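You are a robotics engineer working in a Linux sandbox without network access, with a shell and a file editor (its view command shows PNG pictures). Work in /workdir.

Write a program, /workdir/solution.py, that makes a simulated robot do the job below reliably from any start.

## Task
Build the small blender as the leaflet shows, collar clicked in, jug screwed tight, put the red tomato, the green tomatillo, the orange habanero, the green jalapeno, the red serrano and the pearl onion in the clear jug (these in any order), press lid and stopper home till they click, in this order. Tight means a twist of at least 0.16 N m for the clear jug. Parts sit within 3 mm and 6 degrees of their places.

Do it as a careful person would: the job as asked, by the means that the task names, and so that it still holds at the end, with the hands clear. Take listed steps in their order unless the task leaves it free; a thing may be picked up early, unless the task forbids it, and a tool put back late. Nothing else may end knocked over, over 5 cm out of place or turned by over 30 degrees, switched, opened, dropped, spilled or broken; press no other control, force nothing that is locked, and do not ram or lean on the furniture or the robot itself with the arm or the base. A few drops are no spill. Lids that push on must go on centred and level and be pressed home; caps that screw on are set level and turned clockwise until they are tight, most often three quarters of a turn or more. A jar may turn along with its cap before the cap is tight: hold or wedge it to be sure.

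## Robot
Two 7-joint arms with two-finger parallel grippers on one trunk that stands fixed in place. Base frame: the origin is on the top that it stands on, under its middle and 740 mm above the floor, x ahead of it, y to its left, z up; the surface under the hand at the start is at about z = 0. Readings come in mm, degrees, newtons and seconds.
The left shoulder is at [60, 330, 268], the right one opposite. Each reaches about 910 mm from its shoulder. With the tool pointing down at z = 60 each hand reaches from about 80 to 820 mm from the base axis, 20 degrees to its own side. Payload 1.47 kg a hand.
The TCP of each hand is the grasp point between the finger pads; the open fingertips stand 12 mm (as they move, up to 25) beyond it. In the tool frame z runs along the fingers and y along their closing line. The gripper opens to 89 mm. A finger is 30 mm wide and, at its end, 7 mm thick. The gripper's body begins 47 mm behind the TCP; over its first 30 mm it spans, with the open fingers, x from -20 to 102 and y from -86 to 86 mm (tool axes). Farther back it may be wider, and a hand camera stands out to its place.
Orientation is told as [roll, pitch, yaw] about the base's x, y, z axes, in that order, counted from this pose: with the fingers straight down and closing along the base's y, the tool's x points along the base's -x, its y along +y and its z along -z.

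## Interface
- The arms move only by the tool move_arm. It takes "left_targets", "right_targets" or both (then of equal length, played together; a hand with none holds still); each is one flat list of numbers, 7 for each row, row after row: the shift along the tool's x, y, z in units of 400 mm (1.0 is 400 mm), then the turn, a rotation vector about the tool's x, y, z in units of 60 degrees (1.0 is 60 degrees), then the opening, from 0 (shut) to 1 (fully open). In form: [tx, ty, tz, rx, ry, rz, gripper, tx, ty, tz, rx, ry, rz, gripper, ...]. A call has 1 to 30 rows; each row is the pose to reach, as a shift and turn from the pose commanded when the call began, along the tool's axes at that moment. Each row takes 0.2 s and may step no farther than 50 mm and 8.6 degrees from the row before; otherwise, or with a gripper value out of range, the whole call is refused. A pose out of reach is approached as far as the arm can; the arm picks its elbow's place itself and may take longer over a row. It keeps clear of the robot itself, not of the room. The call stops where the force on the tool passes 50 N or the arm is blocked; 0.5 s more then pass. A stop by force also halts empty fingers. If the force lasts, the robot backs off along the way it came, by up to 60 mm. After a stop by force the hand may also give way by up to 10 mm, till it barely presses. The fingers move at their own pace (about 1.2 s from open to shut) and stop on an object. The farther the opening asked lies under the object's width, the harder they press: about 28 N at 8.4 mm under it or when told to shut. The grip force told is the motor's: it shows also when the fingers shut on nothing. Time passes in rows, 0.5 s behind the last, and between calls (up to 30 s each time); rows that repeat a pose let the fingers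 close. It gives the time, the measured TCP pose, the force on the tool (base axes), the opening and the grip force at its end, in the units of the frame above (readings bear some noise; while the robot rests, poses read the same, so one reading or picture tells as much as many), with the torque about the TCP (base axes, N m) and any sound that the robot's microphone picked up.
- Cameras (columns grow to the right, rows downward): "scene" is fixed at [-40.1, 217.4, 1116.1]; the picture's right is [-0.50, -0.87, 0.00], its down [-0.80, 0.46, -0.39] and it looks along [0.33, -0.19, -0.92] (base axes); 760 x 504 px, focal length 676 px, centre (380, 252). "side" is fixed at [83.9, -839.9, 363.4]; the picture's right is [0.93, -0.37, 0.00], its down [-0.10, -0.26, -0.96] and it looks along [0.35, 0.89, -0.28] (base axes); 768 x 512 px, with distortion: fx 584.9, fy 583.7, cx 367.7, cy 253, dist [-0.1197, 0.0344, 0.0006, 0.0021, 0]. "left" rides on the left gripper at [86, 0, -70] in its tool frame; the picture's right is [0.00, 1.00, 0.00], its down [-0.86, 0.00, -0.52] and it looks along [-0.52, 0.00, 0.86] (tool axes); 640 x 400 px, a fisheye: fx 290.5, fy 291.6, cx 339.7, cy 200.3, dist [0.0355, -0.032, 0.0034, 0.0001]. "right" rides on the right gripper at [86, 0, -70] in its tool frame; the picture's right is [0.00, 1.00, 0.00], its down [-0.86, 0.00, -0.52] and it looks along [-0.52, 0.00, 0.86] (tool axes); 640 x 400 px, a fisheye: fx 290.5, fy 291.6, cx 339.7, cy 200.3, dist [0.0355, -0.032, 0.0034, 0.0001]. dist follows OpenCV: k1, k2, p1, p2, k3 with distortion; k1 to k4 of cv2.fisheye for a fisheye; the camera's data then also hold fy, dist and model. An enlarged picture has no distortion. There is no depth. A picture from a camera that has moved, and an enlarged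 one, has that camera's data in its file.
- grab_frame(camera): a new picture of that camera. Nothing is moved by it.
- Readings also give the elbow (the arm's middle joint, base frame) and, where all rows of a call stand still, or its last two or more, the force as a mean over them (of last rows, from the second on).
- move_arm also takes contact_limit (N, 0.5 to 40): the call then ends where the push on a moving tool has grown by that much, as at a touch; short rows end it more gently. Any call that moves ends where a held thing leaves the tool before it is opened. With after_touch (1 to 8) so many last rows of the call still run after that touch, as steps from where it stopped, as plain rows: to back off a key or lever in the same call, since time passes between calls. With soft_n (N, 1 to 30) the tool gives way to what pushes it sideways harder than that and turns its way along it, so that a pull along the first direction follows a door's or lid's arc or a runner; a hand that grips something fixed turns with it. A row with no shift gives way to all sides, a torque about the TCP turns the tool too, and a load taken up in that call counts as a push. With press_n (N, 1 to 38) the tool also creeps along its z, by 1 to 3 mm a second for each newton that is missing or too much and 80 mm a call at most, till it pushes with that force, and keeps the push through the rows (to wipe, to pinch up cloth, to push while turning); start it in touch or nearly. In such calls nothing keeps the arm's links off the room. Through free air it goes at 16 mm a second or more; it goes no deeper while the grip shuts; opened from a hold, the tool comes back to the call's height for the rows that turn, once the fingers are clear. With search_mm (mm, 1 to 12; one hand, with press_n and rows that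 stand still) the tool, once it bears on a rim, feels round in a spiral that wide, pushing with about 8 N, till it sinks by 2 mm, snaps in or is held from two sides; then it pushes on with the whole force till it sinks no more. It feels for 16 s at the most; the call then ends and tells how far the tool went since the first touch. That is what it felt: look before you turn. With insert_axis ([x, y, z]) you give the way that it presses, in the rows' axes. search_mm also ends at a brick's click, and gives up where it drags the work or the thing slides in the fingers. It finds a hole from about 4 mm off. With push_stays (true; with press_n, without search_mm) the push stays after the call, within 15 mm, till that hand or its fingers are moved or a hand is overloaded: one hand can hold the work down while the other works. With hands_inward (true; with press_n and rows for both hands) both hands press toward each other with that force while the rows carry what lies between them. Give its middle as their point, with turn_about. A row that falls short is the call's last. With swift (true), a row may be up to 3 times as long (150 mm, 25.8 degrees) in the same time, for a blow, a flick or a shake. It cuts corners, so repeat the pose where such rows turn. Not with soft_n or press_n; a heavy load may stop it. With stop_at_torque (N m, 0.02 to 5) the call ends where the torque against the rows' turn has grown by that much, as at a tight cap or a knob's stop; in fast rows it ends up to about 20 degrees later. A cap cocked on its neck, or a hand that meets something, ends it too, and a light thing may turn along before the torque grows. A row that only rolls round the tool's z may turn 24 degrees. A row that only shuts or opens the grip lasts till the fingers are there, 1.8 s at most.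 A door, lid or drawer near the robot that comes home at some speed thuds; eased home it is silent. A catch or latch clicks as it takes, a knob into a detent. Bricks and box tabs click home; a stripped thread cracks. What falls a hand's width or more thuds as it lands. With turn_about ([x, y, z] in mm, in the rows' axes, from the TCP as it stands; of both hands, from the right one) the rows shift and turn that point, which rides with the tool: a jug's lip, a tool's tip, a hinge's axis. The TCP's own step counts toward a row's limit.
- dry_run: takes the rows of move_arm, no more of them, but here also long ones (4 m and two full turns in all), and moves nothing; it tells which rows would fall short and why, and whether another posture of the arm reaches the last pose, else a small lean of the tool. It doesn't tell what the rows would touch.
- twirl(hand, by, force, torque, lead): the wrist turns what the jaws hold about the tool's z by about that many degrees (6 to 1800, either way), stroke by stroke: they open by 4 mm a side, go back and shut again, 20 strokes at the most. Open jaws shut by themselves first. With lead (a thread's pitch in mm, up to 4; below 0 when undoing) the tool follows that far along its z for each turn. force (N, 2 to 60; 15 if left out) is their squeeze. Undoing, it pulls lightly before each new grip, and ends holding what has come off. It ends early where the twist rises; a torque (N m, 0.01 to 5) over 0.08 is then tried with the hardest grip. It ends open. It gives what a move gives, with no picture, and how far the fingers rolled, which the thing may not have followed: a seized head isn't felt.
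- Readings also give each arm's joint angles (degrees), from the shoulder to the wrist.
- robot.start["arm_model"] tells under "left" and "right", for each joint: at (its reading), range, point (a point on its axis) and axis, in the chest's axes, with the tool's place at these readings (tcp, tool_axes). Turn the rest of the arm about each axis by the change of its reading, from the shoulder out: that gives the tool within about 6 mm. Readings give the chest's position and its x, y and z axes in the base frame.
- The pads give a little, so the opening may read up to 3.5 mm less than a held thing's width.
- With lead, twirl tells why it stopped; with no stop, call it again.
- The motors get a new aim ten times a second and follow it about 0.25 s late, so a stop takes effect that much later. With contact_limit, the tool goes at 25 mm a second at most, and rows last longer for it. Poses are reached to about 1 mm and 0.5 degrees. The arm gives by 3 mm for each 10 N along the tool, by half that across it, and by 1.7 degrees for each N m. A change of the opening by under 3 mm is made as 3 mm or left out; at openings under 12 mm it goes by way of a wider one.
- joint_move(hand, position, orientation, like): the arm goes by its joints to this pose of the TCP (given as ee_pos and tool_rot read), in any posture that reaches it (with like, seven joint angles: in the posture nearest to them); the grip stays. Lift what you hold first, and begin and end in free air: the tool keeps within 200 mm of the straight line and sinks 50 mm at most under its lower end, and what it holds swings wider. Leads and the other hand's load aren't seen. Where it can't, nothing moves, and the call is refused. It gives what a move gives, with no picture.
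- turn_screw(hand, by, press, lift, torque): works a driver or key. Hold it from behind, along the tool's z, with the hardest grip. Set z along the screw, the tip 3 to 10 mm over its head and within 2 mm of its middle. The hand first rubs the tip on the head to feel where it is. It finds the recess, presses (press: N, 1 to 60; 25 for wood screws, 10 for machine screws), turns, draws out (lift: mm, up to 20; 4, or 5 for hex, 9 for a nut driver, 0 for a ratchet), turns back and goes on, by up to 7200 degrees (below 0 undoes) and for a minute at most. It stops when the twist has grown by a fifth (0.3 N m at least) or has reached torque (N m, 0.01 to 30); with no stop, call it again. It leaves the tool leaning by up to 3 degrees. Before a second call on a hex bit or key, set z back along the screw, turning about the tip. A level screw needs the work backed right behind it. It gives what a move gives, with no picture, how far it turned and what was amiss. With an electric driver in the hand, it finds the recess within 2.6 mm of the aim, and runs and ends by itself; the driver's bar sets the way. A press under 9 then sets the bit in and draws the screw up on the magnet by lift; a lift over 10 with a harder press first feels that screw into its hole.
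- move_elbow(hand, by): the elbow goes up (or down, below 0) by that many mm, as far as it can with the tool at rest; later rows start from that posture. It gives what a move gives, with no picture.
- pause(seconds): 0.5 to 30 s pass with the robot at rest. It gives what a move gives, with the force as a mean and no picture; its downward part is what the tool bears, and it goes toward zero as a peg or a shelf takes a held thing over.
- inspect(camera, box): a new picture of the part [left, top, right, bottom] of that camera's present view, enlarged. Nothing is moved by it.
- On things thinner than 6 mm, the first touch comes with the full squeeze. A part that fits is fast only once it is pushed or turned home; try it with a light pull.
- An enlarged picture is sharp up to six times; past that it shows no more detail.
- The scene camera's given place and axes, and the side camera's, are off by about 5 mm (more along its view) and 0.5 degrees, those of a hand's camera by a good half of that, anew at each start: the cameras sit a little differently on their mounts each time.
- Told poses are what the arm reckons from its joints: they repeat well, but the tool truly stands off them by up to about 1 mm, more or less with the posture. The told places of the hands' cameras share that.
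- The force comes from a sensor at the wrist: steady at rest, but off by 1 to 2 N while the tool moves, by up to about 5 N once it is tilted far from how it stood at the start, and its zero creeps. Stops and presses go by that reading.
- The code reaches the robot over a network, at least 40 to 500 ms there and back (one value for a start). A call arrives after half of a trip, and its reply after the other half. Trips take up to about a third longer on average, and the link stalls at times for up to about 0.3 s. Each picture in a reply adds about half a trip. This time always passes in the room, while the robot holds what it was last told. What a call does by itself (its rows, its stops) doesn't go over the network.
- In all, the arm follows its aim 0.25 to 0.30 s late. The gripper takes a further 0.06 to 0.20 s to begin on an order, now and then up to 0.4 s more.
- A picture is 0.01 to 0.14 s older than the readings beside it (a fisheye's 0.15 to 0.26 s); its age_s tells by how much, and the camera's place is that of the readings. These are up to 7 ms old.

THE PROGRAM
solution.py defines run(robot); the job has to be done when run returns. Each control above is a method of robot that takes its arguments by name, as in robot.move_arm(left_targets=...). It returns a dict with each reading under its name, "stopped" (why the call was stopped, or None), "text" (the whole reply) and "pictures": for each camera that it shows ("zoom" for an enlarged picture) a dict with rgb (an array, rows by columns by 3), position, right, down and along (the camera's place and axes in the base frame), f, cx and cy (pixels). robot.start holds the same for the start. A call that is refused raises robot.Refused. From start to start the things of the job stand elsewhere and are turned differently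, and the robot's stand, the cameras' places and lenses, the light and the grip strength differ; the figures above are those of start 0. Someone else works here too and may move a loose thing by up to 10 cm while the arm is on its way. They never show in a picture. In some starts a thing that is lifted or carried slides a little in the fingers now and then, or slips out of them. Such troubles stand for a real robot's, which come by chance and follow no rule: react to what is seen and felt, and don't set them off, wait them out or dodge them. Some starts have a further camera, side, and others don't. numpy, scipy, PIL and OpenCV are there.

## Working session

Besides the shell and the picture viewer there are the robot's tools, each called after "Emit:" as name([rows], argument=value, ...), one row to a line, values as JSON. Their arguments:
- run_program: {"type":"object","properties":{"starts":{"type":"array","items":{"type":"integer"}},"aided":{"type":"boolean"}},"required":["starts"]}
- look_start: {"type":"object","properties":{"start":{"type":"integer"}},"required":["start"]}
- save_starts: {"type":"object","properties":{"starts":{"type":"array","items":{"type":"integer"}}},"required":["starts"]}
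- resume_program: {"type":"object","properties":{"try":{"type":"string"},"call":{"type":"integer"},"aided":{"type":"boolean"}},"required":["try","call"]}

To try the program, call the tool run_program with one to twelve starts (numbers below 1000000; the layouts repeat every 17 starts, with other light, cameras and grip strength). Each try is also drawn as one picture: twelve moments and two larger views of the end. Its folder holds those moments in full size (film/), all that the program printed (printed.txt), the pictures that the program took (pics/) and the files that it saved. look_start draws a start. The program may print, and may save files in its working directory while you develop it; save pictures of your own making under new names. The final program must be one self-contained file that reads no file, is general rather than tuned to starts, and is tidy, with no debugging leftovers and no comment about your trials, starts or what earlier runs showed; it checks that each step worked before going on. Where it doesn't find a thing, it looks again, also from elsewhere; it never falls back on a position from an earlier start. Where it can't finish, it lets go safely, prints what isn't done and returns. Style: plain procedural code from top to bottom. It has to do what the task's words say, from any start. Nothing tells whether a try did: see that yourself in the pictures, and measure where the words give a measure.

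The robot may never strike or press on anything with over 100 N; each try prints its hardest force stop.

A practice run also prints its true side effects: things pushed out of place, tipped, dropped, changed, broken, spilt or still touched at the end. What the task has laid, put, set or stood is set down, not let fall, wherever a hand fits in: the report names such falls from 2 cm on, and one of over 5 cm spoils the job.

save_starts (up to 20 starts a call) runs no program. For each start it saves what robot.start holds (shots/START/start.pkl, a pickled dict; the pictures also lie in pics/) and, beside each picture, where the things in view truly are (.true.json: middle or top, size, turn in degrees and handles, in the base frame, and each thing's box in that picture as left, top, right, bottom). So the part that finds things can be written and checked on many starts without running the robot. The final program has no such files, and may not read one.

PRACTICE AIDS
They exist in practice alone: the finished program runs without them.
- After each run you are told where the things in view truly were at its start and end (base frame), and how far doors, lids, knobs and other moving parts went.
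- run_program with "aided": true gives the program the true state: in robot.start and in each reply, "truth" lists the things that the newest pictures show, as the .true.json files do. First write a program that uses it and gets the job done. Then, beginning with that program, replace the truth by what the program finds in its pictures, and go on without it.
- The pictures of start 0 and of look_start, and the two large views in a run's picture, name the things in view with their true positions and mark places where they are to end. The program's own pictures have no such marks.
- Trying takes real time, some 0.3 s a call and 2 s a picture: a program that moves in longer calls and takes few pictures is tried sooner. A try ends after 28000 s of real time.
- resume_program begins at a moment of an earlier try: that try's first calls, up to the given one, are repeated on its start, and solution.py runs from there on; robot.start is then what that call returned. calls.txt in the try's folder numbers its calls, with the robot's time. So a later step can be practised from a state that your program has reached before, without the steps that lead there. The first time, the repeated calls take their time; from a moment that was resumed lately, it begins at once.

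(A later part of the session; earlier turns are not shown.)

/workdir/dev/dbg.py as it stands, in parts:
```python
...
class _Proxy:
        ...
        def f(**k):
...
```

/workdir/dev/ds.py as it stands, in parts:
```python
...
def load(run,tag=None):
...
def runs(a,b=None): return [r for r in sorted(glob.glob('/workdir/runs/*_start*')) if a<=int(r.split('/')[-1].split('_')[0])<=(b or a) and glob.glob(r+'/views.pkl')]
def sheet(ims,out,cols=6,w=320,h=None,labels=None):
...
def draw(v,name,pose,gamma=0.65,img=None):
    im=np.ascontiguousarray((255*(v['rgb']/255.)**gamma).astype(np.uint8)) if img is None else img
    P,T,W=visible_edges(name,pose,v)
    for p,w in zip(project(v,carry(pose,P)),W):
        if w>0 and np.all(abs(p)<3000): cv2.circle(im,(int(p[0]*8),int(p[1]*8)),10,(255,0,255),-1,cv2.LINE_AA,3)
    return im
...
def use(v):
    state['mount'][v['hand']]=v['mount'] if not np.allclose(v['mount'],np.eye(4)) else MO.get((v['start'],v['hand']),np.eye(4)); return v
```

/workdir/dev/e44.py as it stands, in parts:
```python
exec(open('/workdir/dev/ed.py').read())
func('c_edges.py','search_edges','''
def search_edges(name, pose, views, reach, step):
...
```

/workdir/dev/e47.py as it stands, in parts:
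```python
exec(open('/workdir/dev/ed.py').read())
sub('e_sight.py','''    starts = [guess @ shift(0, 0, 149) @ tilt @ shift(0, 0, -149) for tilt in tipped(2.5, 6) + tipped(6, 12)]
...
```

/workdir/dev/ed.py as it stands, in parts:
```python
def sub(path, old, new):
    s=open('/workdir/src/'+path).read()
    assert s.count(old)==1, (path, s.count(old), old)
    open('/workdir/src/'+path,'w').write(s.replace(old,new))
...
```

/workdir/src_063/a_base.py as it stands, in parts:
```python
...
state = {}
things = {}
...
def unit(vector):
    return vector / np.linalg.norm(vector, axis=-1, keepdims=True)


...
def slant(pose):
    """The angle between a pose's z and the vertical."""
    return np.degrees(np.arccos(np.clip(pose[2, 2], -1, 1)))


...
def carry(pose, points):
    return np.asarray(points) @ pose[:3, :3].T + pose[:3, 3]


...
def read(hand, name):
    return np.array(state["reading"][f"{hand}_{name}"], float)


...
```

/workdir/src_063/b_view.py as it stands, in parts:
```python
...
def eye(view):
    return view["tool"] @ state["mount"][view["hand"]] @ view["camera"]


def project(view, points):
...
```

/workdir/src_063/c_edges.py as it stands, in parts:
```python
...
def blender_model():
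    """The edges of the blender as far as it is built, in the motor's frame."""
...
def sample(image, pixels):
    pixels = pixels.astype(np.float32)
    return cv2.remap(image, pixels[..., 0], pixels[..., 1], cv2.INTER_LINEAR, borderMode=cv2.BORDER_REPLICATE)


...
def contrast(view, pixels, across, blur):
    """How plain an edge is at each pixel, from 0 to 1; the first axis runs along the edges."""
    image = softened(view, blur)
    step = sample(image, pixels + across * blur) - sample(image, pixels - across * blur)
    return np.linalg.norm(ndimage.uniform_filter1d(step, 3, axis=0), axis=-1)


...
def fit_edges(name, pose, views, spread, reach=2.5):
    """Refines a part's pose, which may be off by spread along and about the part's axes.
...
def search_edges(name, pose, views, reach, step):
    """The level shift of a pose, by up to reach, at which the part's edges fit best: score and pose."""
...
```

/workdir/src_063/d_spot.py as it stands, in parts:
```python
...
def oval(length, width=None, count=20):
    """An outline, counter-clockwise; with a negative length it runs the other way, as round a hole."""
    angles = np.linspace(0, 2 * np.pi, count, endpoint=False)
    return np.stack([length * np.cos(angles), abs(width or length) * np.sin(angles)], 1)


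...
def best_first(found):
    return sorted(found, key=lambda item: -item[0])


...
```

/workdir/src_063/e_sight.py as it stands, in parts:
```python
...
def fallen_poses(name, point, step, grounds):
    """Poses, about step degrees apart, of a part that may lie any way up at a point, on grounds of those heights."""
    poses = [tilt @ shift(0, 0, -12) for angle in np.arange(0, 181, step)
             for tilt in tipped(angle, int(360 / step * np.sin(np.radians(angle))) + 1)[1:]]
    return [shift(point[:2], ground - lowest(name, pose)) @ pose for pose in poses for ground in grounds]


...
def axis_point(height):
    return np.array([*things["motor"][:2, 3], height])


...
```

```bash
cd /workdir; for r in runs/064_*; do echo "== $r"; grep -h "DROPPED\|RESULT\|Trouble\|Error\|BACKOFF\|NO WAY\|no view" $r/log.txt | cut -c1-190 | uniq -c | head -24; done
```

```text
== runs/064_start216
      1 DROPPED collar off [ 1.88 18.36] fall 85 '' rel [  1.55  17.95 113.  ] TRUE collar [403.0, 94.0, 113.0] yaw 126.0 tilt 0 z [103.0, 123.0]
      1 DROPPED collar off [8.92 5.42] fall 159 'thud' rel [  8.55   4.95 113.  ] TRUE collar [410.0, 81.0, 113.0] yaw 126.0 tilt 0 z [103.0, 123.0]
      1 RESULT collar TRUE collar [402.0, 76.0, 102.0] yaw 127.0 tilt 0 z [92.0, 112.0]
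      1 DROPPED rotor off [ 5.31 14.35] fall 54 '' rel [  8.3   14.53 121.  ] TRUE rotor [410.0, 90.0, 121.0] yaw -41.0 tilt 0 z [102.0, 139.0]
      1 DROPPED rotor off [ 7.41 19.06] fall 95 '' rel [ -4.7   -3.47 112.  ] TRUE rotor [397.0, 72.0, 112.0] yaw 95.0 tilt 128 z [74.0, 150.0]
      1 RESULT FAIL Traceback (most recent call last):
      1     if RAW[name]['tilt']>30: raise Trouble('too tilted for the cheat')
      1 <run_path>.Trouble: too tilted for the cheat
== runs/064_start217
      1 DROPPED collar off [-9.85 -5.79] fall 131 'thud' rel [ -0.14   0.22 103.  ] TRUE collar [322.0, 35.0, 103.0] yaw -77.0 tilt 0 z [93.0, 113.0]
      1 DROPPED collar off [ 1.1  13.89] fall 151 '' rel [  1.86  14.22 113.  ] TRUE collar [324.0, 49.0, 113.0] yaw -76.0 tilt 0 z [103.0, 123.0]
      1 RESULT collar TRUE collar [322.0, 35.0, 102.0] yaw -76.0 tilt 0 z [92.0, 112.0]
      1 BACKOFF 316.6 rotor [477.8 190.8  59.3] 0.0 22.9 TRUE rotor [430.0, 244.0, 27.0] yaw -123.0 tilt 29 z [-3.0, 56.0]
      1 DROPPED rotor off [-3.33  7.87] fall 143 'thud, thud' rel [125.32  48.05  19.  ] TRUE rotor [447.0, 82.0, 19.0] yaw 71.0 tilt 29 z [-10.0, 47.0]
      1 DROPPED rotor off [-0.36 -7.56] fall 123 'thud' rel [  0.32   2.05 112.  ] TRUE rotor [322.0, 36.0, 112.0] yaw -147.0 tilt 128 z [80.0, 144.0]
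      1 RESULT FAIL Traceback (most recent call last):
      1     if RAW[name]['tilt']>30: raise Trouble('too tilted for the cheat')
      1 <run_path>.Trouble: too tilted for the cheat
== runs/064_start218
      1 BACKOFF 136.4 collar [199.  242.2 110.6] 88.8 0.0 TRUE collar [158.0, 269.0, 10.0] yaw -141.0 tilt 0 z [0.0, 20.0]
      1 DROPPED collar off [10.44 -7.9 ] fall 135 'thud' rel [ 11.    -6.15 113.  ] TRUE collar [429.0, 54.0, 113.0] yaw -76.0 tilt 0 z [103.0, 123.0]
      1 DROPPED collar off [0.8  2.01] fall 74 '' rel [ -1.     0.85 103.  ] TRUE collar [417.0, 61.0, 103.0] yaw -75.0 tilt 0 z [93.0, 113.0]
      1 RESULT collar TRUE collar [417.0, 61.0, 102.0] yaw -75.0 tilt 0 z [92.0, 112.0]
      1 DROPPED rotor off [  7.01 -14.14] fall 125 'thud' rel [ -1.03  -0.31 105.  ] TRUE rotor [416.0, 60.0, 105.0] yaw -133.0 tilt 0 z [86.0, 123.0]
      1 DROPPED rotor off [-7.23  9.11] fall 101 'thud, thud' rel [ -28.03 -161.31   16.  ] TRUE rotor [389.0, -101.0, 16.0] yaw 58.0 tilt 128 z [-22.0, 54.0]
      1 RESULT rotor TRUE rotor [418.0, 61.0, 105.0] yaw 50.0 tilt 0 z [86.0, 123.0]
      1 DROPPED gasket off [-7.51 -1.02] fall 108 'thud' rel [ -9.74   6.49 114.  ] TRUE gasket [407.0, 67.0, 114.0] yaw -160.0 tilt 180 z [112.0, 116.0]
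      1 RESULT gasket TRUE gasket [408.0, 69.0, 114.0] yaw -156.0 tilt 180 z [112.0, 116.0]
      3   1036         start_on : NO WAY of 84
      1 RESULT FAIL Traceback (most recent call last):
      1     raise Trouble("the jug didn't come tight")
      1 <run_path>.Trouble: the jug didn't come tight
== runs/064_start219
      1 DROPPED collar off [-12.29  -5.78] fall 139 'thud' rel [  0.41  -0.15 103.  ] TRUE collar [387.0, 180.0, 103.0] yaw 2.0 tilt 0 z [93.0, 113.0]
      1 DROPPED collar off [ 27.93 -11.1 ] fall 140 'thud' rel [ 28.41 -10.15 113.  ] TRUE collar [415.0, 170.0, 113.0] yaw 3.0 tilt 0 z [103.0, 123.0]
      1 RESULT collar TRUE collar [387.0, 180.0, 102.0] yaw 1.0 tilt 0 z [92.0, 112.0]
      1 DROPPED rotor off [-6.34  6.58] fall 124 'thud' rel [  0.27  -0.56 112.  ] TRUE rotor [387.0, 180.0, 112.0] yaw -77.0 tilt 157 z [83.0, 140.0]
      1 RESULT FAIL Traceback (most recent call last):
      1     if RAW[name]['tilt']>30: raise Trouble('too tilted for the cheat')
      1 <run_path>.Trouble: too tilted for the cheat
== runs/064_start221
      1 DROPPED collar off [ 6.35 -2.26] fall 147 'thud' rel [ -0.76  -0.47 102.  ] TRUE collar [317.0, 86.0, 102.0] yaw 162.0 tilt 180 z [92.0, 112.0]
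      1 RESULT FAIL Traceback (most recent call last):
      1     if RAW[name]['tilt']>30: raise Trouble('too tilted for the cheat')
      1 <run_path>.Trouble: too tilted for the cheat
== runs/064_start222
      1 DROPPED collar off [-0.28  8.31] fall 129 'thud' rel [ -0.16  -0.32 103.  ] TRUE collar [402.0, -173.0, 103.0] yaw -168.0 tilt 0 z [93.0, 113.0]
      1 DROPPED collar off [-14.04   1.61] fall 52 '' rel [ -0.16  -0.32 103.  ] TRUE collar [402.0, -173.0, 103.0] yaw -170.0 tilt 0 z [93.0, 113.0]
      1 RESULT collar TRUE collar [402.0, -173.0, 102.0] yaw -171.0 tilt 0 z [92.0, 112.0]
      1 DROPPED rotor off [-8.92  9.02] fall 106 '' rel [  1.23  -1.25 119.  ] TRUE rotor [403.0, -174.0, 119.0] yaw -151.0 tilt 77 z [82.0, 155.0]
      1 RESULT FAIL Traceback (most recent call last):
      1     if RAW[name]['tilt']>30: raise Trouble('too tilted for the cheat')
      1 <run_path>.Trouble: too tilted for the cheat
```

```bash
cd /workdir && cat > dev/t92.py <<'EOF'
exec(open('/workdir/dev/ds.py').read())
import time
def triples(a,b=None):
    out=[]
    for r in runs(a,b):
        V=load(r,'perch|empty'); 
        for i in range(0,len(V),3): out.append(V[i:i+3])
    return out
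PER={'collar':(92,103),'rotor':(86,94,102),'gasket':(100,106,112),'lid':(250,256,264),'stopper':(259,266,274)}
def fit(vs,step=20,reach=36,cell=3):
    name=vs[0]['tag'].split()[1]; things.clear(); things.update(vs[0]['things'])
    for v in vs: use(v)
    point=axis_point(0)
    starts = best_first(search_edges(name, pose, vs, reach, cell) for pose in fallen_poses(name, point, step, PER[name]))
    fits = [fit_edges(name, start, vs, [4, 4, 4, 10, 10, 0.01], 4) for _, start in starts[:16]]
    return name,fits
if __name__=='__main__':
    res=[]
    for vs in triples(64):
        t=time.time(); name,fits=fit(vs); pose,sup=max(fits,key=lambda f:f[1]); raw=vs[-1]['raw'][name]
        weakest=min(fit_edges(name, pose, [view], [0.01] * 6)[1] for view in vs)
        print(vs[0]['start'],vs[0]['no'],vs[0]['tag'],'true',np.array(raw['centre'])-axis_point(0),raw['tilt'],'fit',carry(pose,Z*raw['size'][2]/2)-axis_point(0),'%.0f sup %.2f weak %.2f  %.0fs'%(slant(pose),sup,weakest,time.time()-t),flush=True)
        res.append((vs[0]['start'],vs[0]['no'],fits))
        for v in vs:
            for k in [k for k in v if not isinstance(k,str)]: del v[k]
    pickle.dump(res,open('my/perch64.pkl','wb'))
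EOF
timeout 570 python3 dev/t92.py
```

```text
216 15 empty collar true [-165.45  164.95   18.  ] 0 fit [ 0.59 -1.14 96.21] 169 sup 0.38 weak 0.32  14s
216 20 perch collar true [  1.55  17.95 113.  ] 0 fit [  1.56  17.17 112.85] 0 sup 0.88 weak 0.86  17s
216 26 perch collar true [  8.55   4.95 113.  ] 0 fit [  8.9    4.1  113.12] 0 sup 0.85 weak 0.82  17s
216 35 empty rotor true [-153.7   363.53   27.  ] 0 fit [  1.26  -1.08 119.81] 7 sup 0.48 weak 0.46  20s
216 40 perch rotor true [  8.3   14.53 121.  ] 0 fit [  7.93  13.69 120.59] 0 sup 0.90 weak 0.84  22s
216 46 perch rotor true [ -4.7   -3.47 112.  ] 128 fit [ -3.63  -3.49 109.83] 133 sup 0.51 weak 0.40  22s
217 15 empty collar true [-13.14 375.22  18.  ] 0 fit [ 0.26 -1.61 97.91] 169 sup 0.47 weak 0.30  17s
217 20 perch collar true [ -0.14   0.22 103.  ] 0 fit [  0.23  -1.22 104.  ] 0 sup 0.82 weak 0.74  18s
217 26 perch collar true [  1.86  14.22 113.  ] 0 fit [  1.78  13.26 113.41] 0 sup 0.85 weak 0.82  18s
217 35 empty rotor true [156.32 158.05  27.  ] 0 fit [  0.72  -1.4  121.3 ] 5 sup 0.41 weak 0.24  22s
217 42 perch rotor true [125.32  48.05  19.  ] 29 fit [  1.19  -1.48 120.83] 6 sup 0.48 weak 0.44  22s
217 51 perch rotor true [  0.32   2.05 112.  ] 128 fit [  0.79  -0.74 111.58] 137 sup 0.51 weak 0.45  24s
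218 15 empty collar true [-210.    180.85   14.  ] 8 fit [-1.09 -0.21 99.32] 155 sup 0.43 weak 0.40  17s
218 22 perch collar true [ 11.    -6.15 113.  ] 0 fit [ 11.13  -6.82 113.26] 0 sup 0.75 weak 0.69  17s
218 28 perch collar true [ -1.     0.85 103.  ] 0 fit [ -1.05   0.18 103.45] 0 sup 0.77 weak 0.72  17s
218 37 empty rotor true [-51.03 187.69  28.  ] 0 fit [  3.11   4.94 103.7 ] 6 sup 0.39 weak 0.34  21s
218 42 perch rotor true [ -1.03  -0.31 105.  ] 0 fit [ -0.81  -0.79 105.34] 1 sup 0.61 weak 0.50  22s
218 48 perch rotor true [ -28.03 -161.31   16.  ] 128 fit [  3.4    5.24 103.97] 4 sup 0.43 weak 0.40  22s
218 64 empty gasket true [-127.74  263.49   18.  ] 0 fit [  1.13   0.   113.64] 8 sup 0.38 weak 0.26  17s
218 69 perch gasket true [ -9.74   6.49 114.  ] 180 fit [ -9.23   5.94 115.02] 1 sup 0.85 weak 0.81  18s
219 15 empty collar true [-133.59  162.85   18.  ] 0 fit [ 0.63  0.68 95.59] 169 sup 0.39 weak 0.32  18s
219 20 perch collar true [  0.41  -0.15 103.  ] 0 fit [ -0.05   0.27 103.  ] 0 sup 0.85 weak 0.79  19s
219 26 perch collar true [ 28.41 -10.15 113.  ] 0 fit [ 28.82  -9.38 112.79] 0 sup 0.89 weak 0.85  18s
219 35 empty rotor true [-144.73  332.44   27.  ] 0 fit [  3.    -1.04 119.66] 16 sup 0.45 weak 0.39  22s
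219 40 perch rotor true [  0.27  -0.56 112.  ] 157 fit [ -1.78  -0.25 112.52] 163 sup 0.62 weak 0.50  23s
221 15 empty collar true [-115.76  225.53   14.  ] 6 fit [ 0.35 -0.22 98.82] 157 sup 0.43 weak 0.31  19s
221 20 perch collar true [ -0.76  -0.47 102.  ] 180 fit [ -0.64  -0.48 101.47] 176 sup 0.63 weak 0.53  19s
222 15 empty collar true [-199.16  204.68   10.  ] 0 fit [ 0.18 -0.07 96.65] 169 sup 0.44 weak 0.36  17s
222 20 perch collar true [ -0.16  -0.32 103.  ] 0 fit [ -0.19   0.41 103.12] 0 sup 0.85 weak 0.81  19s
```

```bash
cd /workdir && cat > dev/t93.py <<'EOF'
__name__='x'
exec(open('/workdir/dev/t92.py').read())
ims=[];labs=[]
for vs in triples(64):
    if (vs[0]['start'],vs[0]['no']) in [(216,35),(216,46),(217,51),(218,42),(219,40),(222,40),(221,20),(218,69)]:
        name,fits=fit(vs); pose,sup=max(fits,key=lambda f:f[1])
        for v in vs:
            im=draw(v,name,pose); n=im.shape[0]; ims.append(im[n//5:-n//5,n//5:-n//5]); labs.append(f"{v['start']} {v['no']} {v['tag']} {sup:.2f}")
sheet(ims,'perch.png',cols=6,w=300,labels=labs)
EOF
python3 dev/t93.py
```

```text
(no output)
```

View /workdir/my/perch.png

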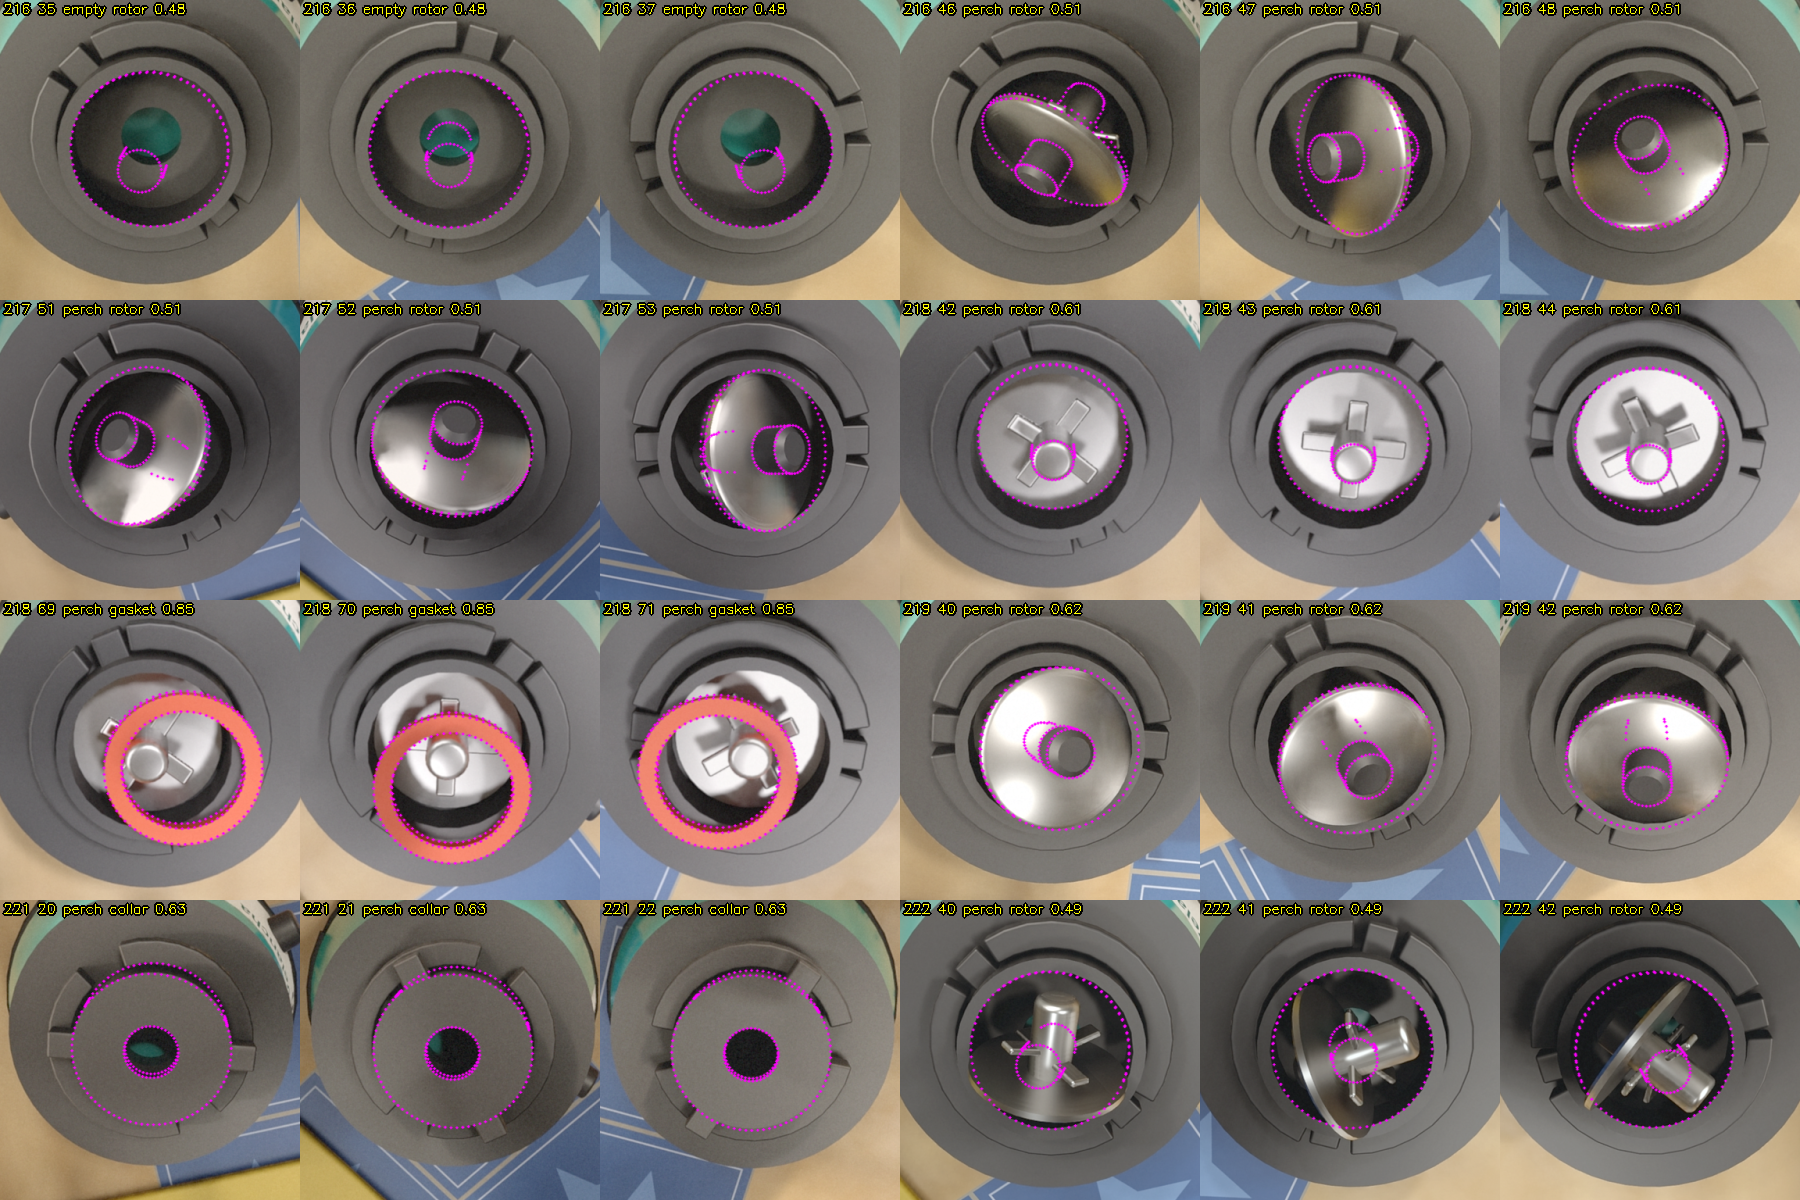

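```bash
cd /workdir && grep -B2 "sight_gasket" runs/064_start218/log.txt | cut -c1-200; grep -h -B1 "sight_gasket" runs/05*/log.txt runs/04[89]*/log.txt | grep "measure gasket" | sed 's/.*sup \([0-9.]*\).*/\1/' | sort -n | tr '\n' ' '
python3 - <<'EOF'
exec(open('/workdir/dev/ed.py').read())
sub('c_edges.py','''    return np.linalg.norm(ndimage.uniform_filter1d(step, 3, axis=0), axis=-1)
''','''    strength = np.linalg.norm(ndimage.uniform_filter1d(step, 3, axis=0), axis=-1)
    return strength * sample(view["mask"], pixels) if "mask" in view else strength


def without_blender(view):
    """The view with the blender's own edges masked, so that they aren't taken for those of a part on it."""
    mask = np.ones(view["rgb"].shape[:2], np.float32)
    for radius, height, _ in blender_model()["rings"]:
        ring = project(view, axis_point(0) + np.insert(oval(radius, count=60), 2, height, axis=1))
        cv2.polylines(mask, [ring.round().astype(np.int32)], True, 0, int(view["f"] / 100) + 1)
    return dict(view, mask=mask)
''')
EOF
sed -i 's/    for v in vs: use(v)/    for v in vs: v.update(without_blender(use(v)))/' dev/t92.py
sed -i "s/for vs in triples(64):/for vs in [t for t in triples(int(sys.argv[1])) if re.search(sys.argv[2],t[0]['tag'])]:/" dev/t92.py
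(timeout 560 python3 dev/t92.py 64 rotor > my/a.txt &  timeout 560 python3 dev/t92.py 64 'collar|gasket' > my/b.txt; wait); echo; cat my/a.txt my/b.txt
```

```text
   789     measure blender: #75 sup 0.79 err [ 0.46 -0.38 -0.08] tilt 0.0/0 yaw -4
   789   measure gasket: #75 sup 0.39 err [ 8.47 -4.69 -8.46] tilt 12.6/180
   789 sight_gasket left: z 103.8 tilt 12.6 TRUE gasket [407.0, 67.0, 114.0] yaw -160.0 tilt 180 z [112.0, 116.0]
--
   827     measure blender: #77 sup 0.79 err [ 1.16 -0.64  0.21] tilt 0.1/0 yaw -4
   827   measure gasket: #77 sup 0.31 err [10.31 -7.63 -8.04] tilt 11.1/180
   827 sight_gasket right: z 104.2 tilt 11.1 TRUE gasket [407.0, 68.0, 114.0] yaw -159.0 tilt 180 z [112.0, 116.0]
--
   866     measure blender: #78 sup 0.74 err [ 0.51 -0.25 -0.16] tilt 0.0/0 yaw -4
   866   measure gasket: #78 sup 0.38 err [ 7.67 -6.42 -8.38] tilt 12.2/180
   866 sight_gasket left: z 103.9 tilt 12.2 TRUE gasket [408.0, 69.0, 114.0] yaw -156.0 tilt 180 z [112.0, 116.0]
--
   912     measure blender: #81 sup 0.79 err [ 1.34 -0.62 -0.02] tilt 0.3/0 yaw -4
   912   measure gasket: #81 sup 0.31 err [  7.19  -9.3  -12.31] tilt 1.3/180
   912 sight_gasket right: z 99.7 tilt 1.3 TRUE gasket [408.0, 69.0, 114.0] yaw -156.0 tilt 180 z [112.0, 116.0]
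0.45 0.56 0.58 0.59 0.59 0.59 0.59 0.60 0.60 0.60 0.61 0.61 0.61 0.62 0.62 0.62 0.63 0.63 0.63 0.63 0.63 0.63 0.63 0.63 0.63 0.64 0.64 0.64 0.64 0.64 0.65 0.65 0.65 0.65 0.65 0.66 0.66 0.66 0.66 0.66 0.66 0.67 0.67 0.67 0.67 0.67 0.67 0.67 0.67 0.68 0.68 0.68 0.68 0.68 0.68 0.68 0.68 0.68 0.69 0.69 0.69 0.70 0.70 0.70 0.70 0.70 0.71 0.71 0.71 0.71 0.71 0.71 0.72 0.72 0.72 0.72 0.72 0.72 0.73 0.73 0.73 0.73 0.73 0.73 0.73 0.73 0.73 0.74 0.74 0.74 0.74 0.74 0.74 0.74 0.74 0.75 0.75 0.76 0.76 0.76 0.76 0.76 0.76 0.77 0.77 0.78 0.79 0.79 0.79 0.79 0.79 0.79 0.79 0.80 0.81 0.81 0.81 0.81 0.81 0.81 0.82 0.82 0.82 0.84 0.85 0.86 
216 35 empty rotor true [-153.7   363.53   27.  ] 0 fit [  1.36  -0.97 119.85] 7 sup 0.43 weak 0.42  26s
216 40 perch rotor true [  8.3   14.53 121.  ] 0 fit [  7.93  13.71 120.56] 0 sup 0.82 weak 0.70  25s
216 46 perch rotor true [ -4.7   -3.47 112.  ] 128 fit [  2.89   2.66 123.25] 19 sup 0.43 weak 0.36  26s
217 35 empty rotor true [156.32 158.05  27.  ] 0 fit [  1.22  -1.36 121.23] 6 sup 0.36 weak 0.20  24s
217 42 perch rotor true [125.32  48.05  19.  ] 29 fit [  1.32  -1.5  120.8 ] 7 sup 0.43 weak 0.40  24s
217 51 perch rotor true [  0.32   2.05 112.  ] 128 fit [  5.15  -8.09 121.67] 42 sup 0.46 weak 0.40  21s
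218 37 empty rotor true [-51.03 187.69  28.  ] 0 fit [ -1.97  -1.62 121.46] 11 sup 0.39 weak 0.36  21s
218 42 perch rotor true [ -1.03  -0.31 105.  ] 0 fit [  2.34   0.89 121.41] 12 sup 0.40 weak 0.33  25s
218 48 perch rotor true [ -28.03 -161.31   16.  ] 128 fit [  3.52   5.37 103.84] 4 sup 0.36 weak 0.31  22s
219 35 empty rotor true [-144.73  332.44   27.  ] 0 fit [  1.91  -0.07 119.86] 8 sup 0.42 weak 0.39  24s
219 40 perch rotor true [  0.27  -0.56 112.  ] 157 fit [ -4.29  -2.22 123.04] 20 sup 0.56 weak 0.48  26s
222 35 empty rotor true [ 66.23 230.75  27.  ] 0 fit [  0.1    2.26 120.96] 9 sup 0.43 weak 0.38  28s
222 40 perch rotor true [  1.23  -1.25 119.  ] 77 fit [  2.07   0.68 120.53] 9 sup 0.46 weak 0.36  28s
216 15 empty collar true [-165.45  164.95   18.  ] 0 fit [ 0.52 -0.96 96.36] 14 sup 0.34 weak 0.28  21s
216 20 perch collar true [  1.55  17.95 113.  ] 0 fit [  1.57  17.15 112.85] 0 sup 0.77 weak 0.70  21s
216 26 perch collar true [  8.55   4.95 113.  ] 0 fit [  8.92   4.09 113.13] 0 sup 0.79 weak 0.72  21s
217 15 empty collar true [-13.14 375.22  18.  ] 0 fit [  0.06  -0.94 100.52] 159 sup 0.38 weak 0.30  21s
217 20 perch collar true [ -0.14   0.22 103.  ] 0 fit [  0.22  -1.25 103.92] 1 sup 0.74 weak 0.67  20s
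217 26 perch collar true [  1.86  14.22 113.  ] 0 fit [  1.78  13.25 113.47] 0 sup 0.73 weak 0.63  22s
218 15 empty collar true [-210.    180.85   14.  ] 8 fit [-0.99 -0.19 99.67] 156 sup 0.36 weak 0.28  18s
218 22 perch collar true [ 11.    -6.15 113.  ] 0 fit [ 11.13  -6.84 113.27] 0 sup 0.72 weak 0.67  18s
218 28 perch collar true [ -1.     0.85 103.  ] 0 fit [ -1.11   0.19 103.45] 0 sup 0.66 weak 0.61  21s
218 64 empty gasket true [-127.74  263.49   18.  ] 0 fit [  1.1   -0.28 113.46] 8 sup 0.39 weak 0.25  25s
218 69 perch gasket true [ -9.74   6.49 114.  ] 180 fit [ -9.24   5.94 115.02] 1 sup 0.80 weak 0.73  23s
219 15 empty collar true [-133.59  162.85   18.  ] 0 fit [ 0.7   0.03 96.94] 11 sup 0.33 weak 0.33  20s
219 20 perch collar true [  0.41  -0.15 103.  ] 0 fit [ -0.09   0.28 102.97] 1 sup 0.75 weak 0.70  23s
219 26 perch collar true [ 28.41 -10.15 113.  ] 0 fit [ 28.83  -9.38 112.77] 0 sup 0.81 weak 0.76  25s
221 15 empty collar true [-115.76  225.53   14.  ] 6 fit [ 0.4  -0.95 96.02] 14 sup 0.36 weak 0.30  24s
221 20 perch collar true [ -0.76  -0.47 102.  ] 180 fit [ -0.64  -0.54 101.76] 176 sup 0.53 weak 0.41  24s
222 15 empty collar true [-199.16  204.68   10.  ] 0 fit [-0.15  0.43 97.57] 170 sup 0.34 weak 0.28  24s
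222 20 perch collar true [ -0.16  -0.32 103.  ] 0 fit [ -0.22   0.41 103.09] 0 sup 0.75 weak 0.71  23s
222 26 perch collar true [ -0.16  -0.32 103.  ] 0 fit [ -0.64   0.23 103.44] 0 sup 0.74 weak 0.72  24s
```

```bash
cd /workdir && cp src_063/c_edges.py src/c_edges.py && cat > dev/t94.py <<'EOF'
__name__='x'
exec(open('/workdir/dev/t92.py').read())
_ve=visible_edges; MODE=[0]
def visible_edges(name,pose,view):
    P,T,W=_ve(name,pose,view)
    if not MODE[0]: return P,T,W
    e=eye(view)[:3,3]-axis_point(0); Q=carry(pose,P)-axis_point(0); M=blender_model(); hid=np.zeros(len(P),bool)
    if MODE[0]&1:
        for r,h,_ in M['rings']:
            c=e+(Q-e)*((h-e[2])/(Q[:,2:]-e[2])); hid|=abs(np.hypot(c[:,0],c[:,1])-r)<1.2
    if MODE[0]&2:
        rays=Q[:,None]+unit(e-Q)[:,None]*np.geomspace(1.5,60,24)[:,None]; R,H=np.hypot(rays[...,0],rays[...,1]),rays[...,2]
        for i,o,f,t in M['solid']: hid|=((R>i)&(R<o)&(H>f)&(H<t)).any(1)
    return P,T,W*~hid
for vs in [t for t in triples(int(sys.argv[1])) if re.search(sys.argv[2],t[0]['tag'])][int(sys.argv[3])::2]:
    name=vs[0]['tag'].split()[1]; things.clear(); things.update(vs[0]['things']); raw=vs[-1]['raw'][name]
    state['built']=['motor','collar','rotor','gasket','jug','lid'][:{'collar':1,'rotor':2,'gasket':3,'lid':5,'stopper':6}[name]]
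    for v in vs: use(v)
    MODE[0]=0
    starts = best_first(search_edges(name, pose, vs, 36, 3) for pose in fallen_poses(name, axis_point(0), 20, PER[name]))
    print(vs[0]['start'],vs[0]['no'],vs[0]['tag'],'true',np.array(raw['centre'])-axis_point(0),raw['tilt'])
    for m in 0,1,3:
        MODE[0]=m
        fits = [fit_edges(name, start, vs, [4, 4, 4, 10, 10, 0.01], 4) for _, start in starts[:60]]
        k=int(np.argmax([f[1] for f in fits])); pose,sup=fits[k]
        print('     mode',m,'k',k,'fit',carry(pose,Z*raw['size'][2]/2)-axis_point(0),'%.0f sup %.2f'%(slant(pose),sup),flush=True)
EOF
(timeout 570 python3 dev/t94.py 64 rotor 0 > my/a.txt 2>&1 &  timeout 570 python3 dev/t94.py 64 rotor 1 > my/b.txt 2>&1; wait); cat my/a.txt my/b.txt
```

```text
216 35 empty rotor true [-153.7   363.53   27.  ] 0
     mode 0 k 11 fit [  1.26  -1.08 119.81] 7 sup 0.48
     mode 1 k 32 fit [  0.76  -1.02 114.02] 35 sup 0.33
     mode 3 k 13 fit [  1.84  -0.48 104.31] 7 sup 0.36
216 46 perch rotor true [ -4.7   -3.47 112.  ] 128
     mode 0 k 11 fit [ -3.63  -3.49 109.83] 133 sup 0.51
     mode 1 k 5 fit [ -4.11  -2.77 109.58] 135 sup 0.49
     mode 3 k 40 fit [ -4.99  -5.91 111.19] 124 sup 0.51
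217 42 perch rotor true [125.32  48.05  19.  ] 29
     mode 0 k 1 fit [  1.19  -1.48 120.83] 6 sup 0.48
     mode 1 k 13 fit [  0.55   0.77 105.75] 6 sup 0.39
     mode 3 k 13 fit [  0.53   0.8  105.67] 6 sup 0.41
218 37 empty rotor true [-51.03 187.69  28.  ] 0
     mode 0 k 47 fit [  0.58  -0.88 120.65] 5 sup 0.43
     mode 1 k 7 fit [  3.31   4.66 106.66] 6 sup 0.38
     mode 3 k 7 fit [  3.25   4.71 106.64] 6 sup 0.41
218 48 perch rotor true [ -28.03 -161.31   16.  ] 128
     mode 0 k 41 fit [  1.57  -0.52 120.34] 8 sup 0.45
     mode 1 k 19 fit [  3.78   4.98 105.69] 4 sup 0.42
     mode 3 k 19 fit [  3.56   4.8  106.46] 6 sup 0.43
219 40 perch rotor true [  0.27  -0.56 112.  ] 157
     mode 0 k 3 fit [ -1.78  -0.25 112.52] 163 sup 0.62
     mode 1 k 0 fit [ -1.35  -0.13 112.36] 161 sup 0.62
     mode 3 k 0 fit [ -1.35  -0.13 112.36] 161 sup 0.62
222 40 perch rotor true [  1.23  -1.25 119.  ] 77
     mode 0 k 8 fit [  2.15   0.61 120.52] 9 sup 0.49
     mode 1 k 32 fit [  1.52   1.08 121.62] 79 sup 0.40
     mode 3 k 44 fit [  2.52  -6.52 107.39] 163 sup 0.41
216 40 perch rotor true [  8.3   14.53 121.  ] 0
     mode 0 k 19 fit [  7.92  13.7  120.56] 0 sup 0.91
     mode 1 k 15 fit [  7.92  13.71 120.6 ] 0 sup 0.90
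     mode 3 k 15 fit [  7.93  13.7  120.62] 0 sup 0.90
217 35 empty rotor true [156.32 158.05  27.  ] 0
     mode 0 k 1 fit [  0.72  -1.4  121.3 ] 5 sup 0.41
     mode 1 k 53 fit [  2.64   5.69 106.64] 8 sup 0.32
     mode 3 k 16 fit [  0.68   0.95 105.88] 6 sup 0.35
217 51 perch rotor true [  0.32   2.05 112.  ] 128
     mode 0 k 20 fit [  0.74  -0.8  111.8 ] 137 sup 0.53
     mode 1 k 20 fit [  0.76  -0.86 111.45] 138 sup 0.52
     mode 3 k 20 fit [  0.79  -0.85 111.45] 138 sup 0.52
218 42 perch rotor true [ -1.03  -0.31 105.  ] 0
     mode 0 k 2 fit [ -0.81  -0.79 105.34] 1 sup 0.61
     mode 1 k 2 fit [ -0.69  -0.75 105.23] 0 sup 0.63
     mode 3 k 4 fit [ -0.69  -0.79 105.37] 0 sup 0.72
219 35 empty rotor true [-144.73  332.44   27.  ] 0
     mode 0 k 13 fit [  3.    -1.04 119.66] 16 sup 0.45
     mode 1 k 21 fit [  1.7    1.49 102.72] 17 sup 0.31
     mode 3 k 18 fit [  1.41  -1.44 102.43] 22 sup 0.40
222 35 empty rotor true [ 66.23 230.75  27.  ] 0
     mode 0 k 3 fit [  3.21   5.07 104.17] 5 sup 0.43
     mode 1 k 3 fit [  3.3    5.11 104.44] 6 sup 0.44
     mode 3 k 3 fit [  3.24   5.03 104.53] 6 sup 0.45
```

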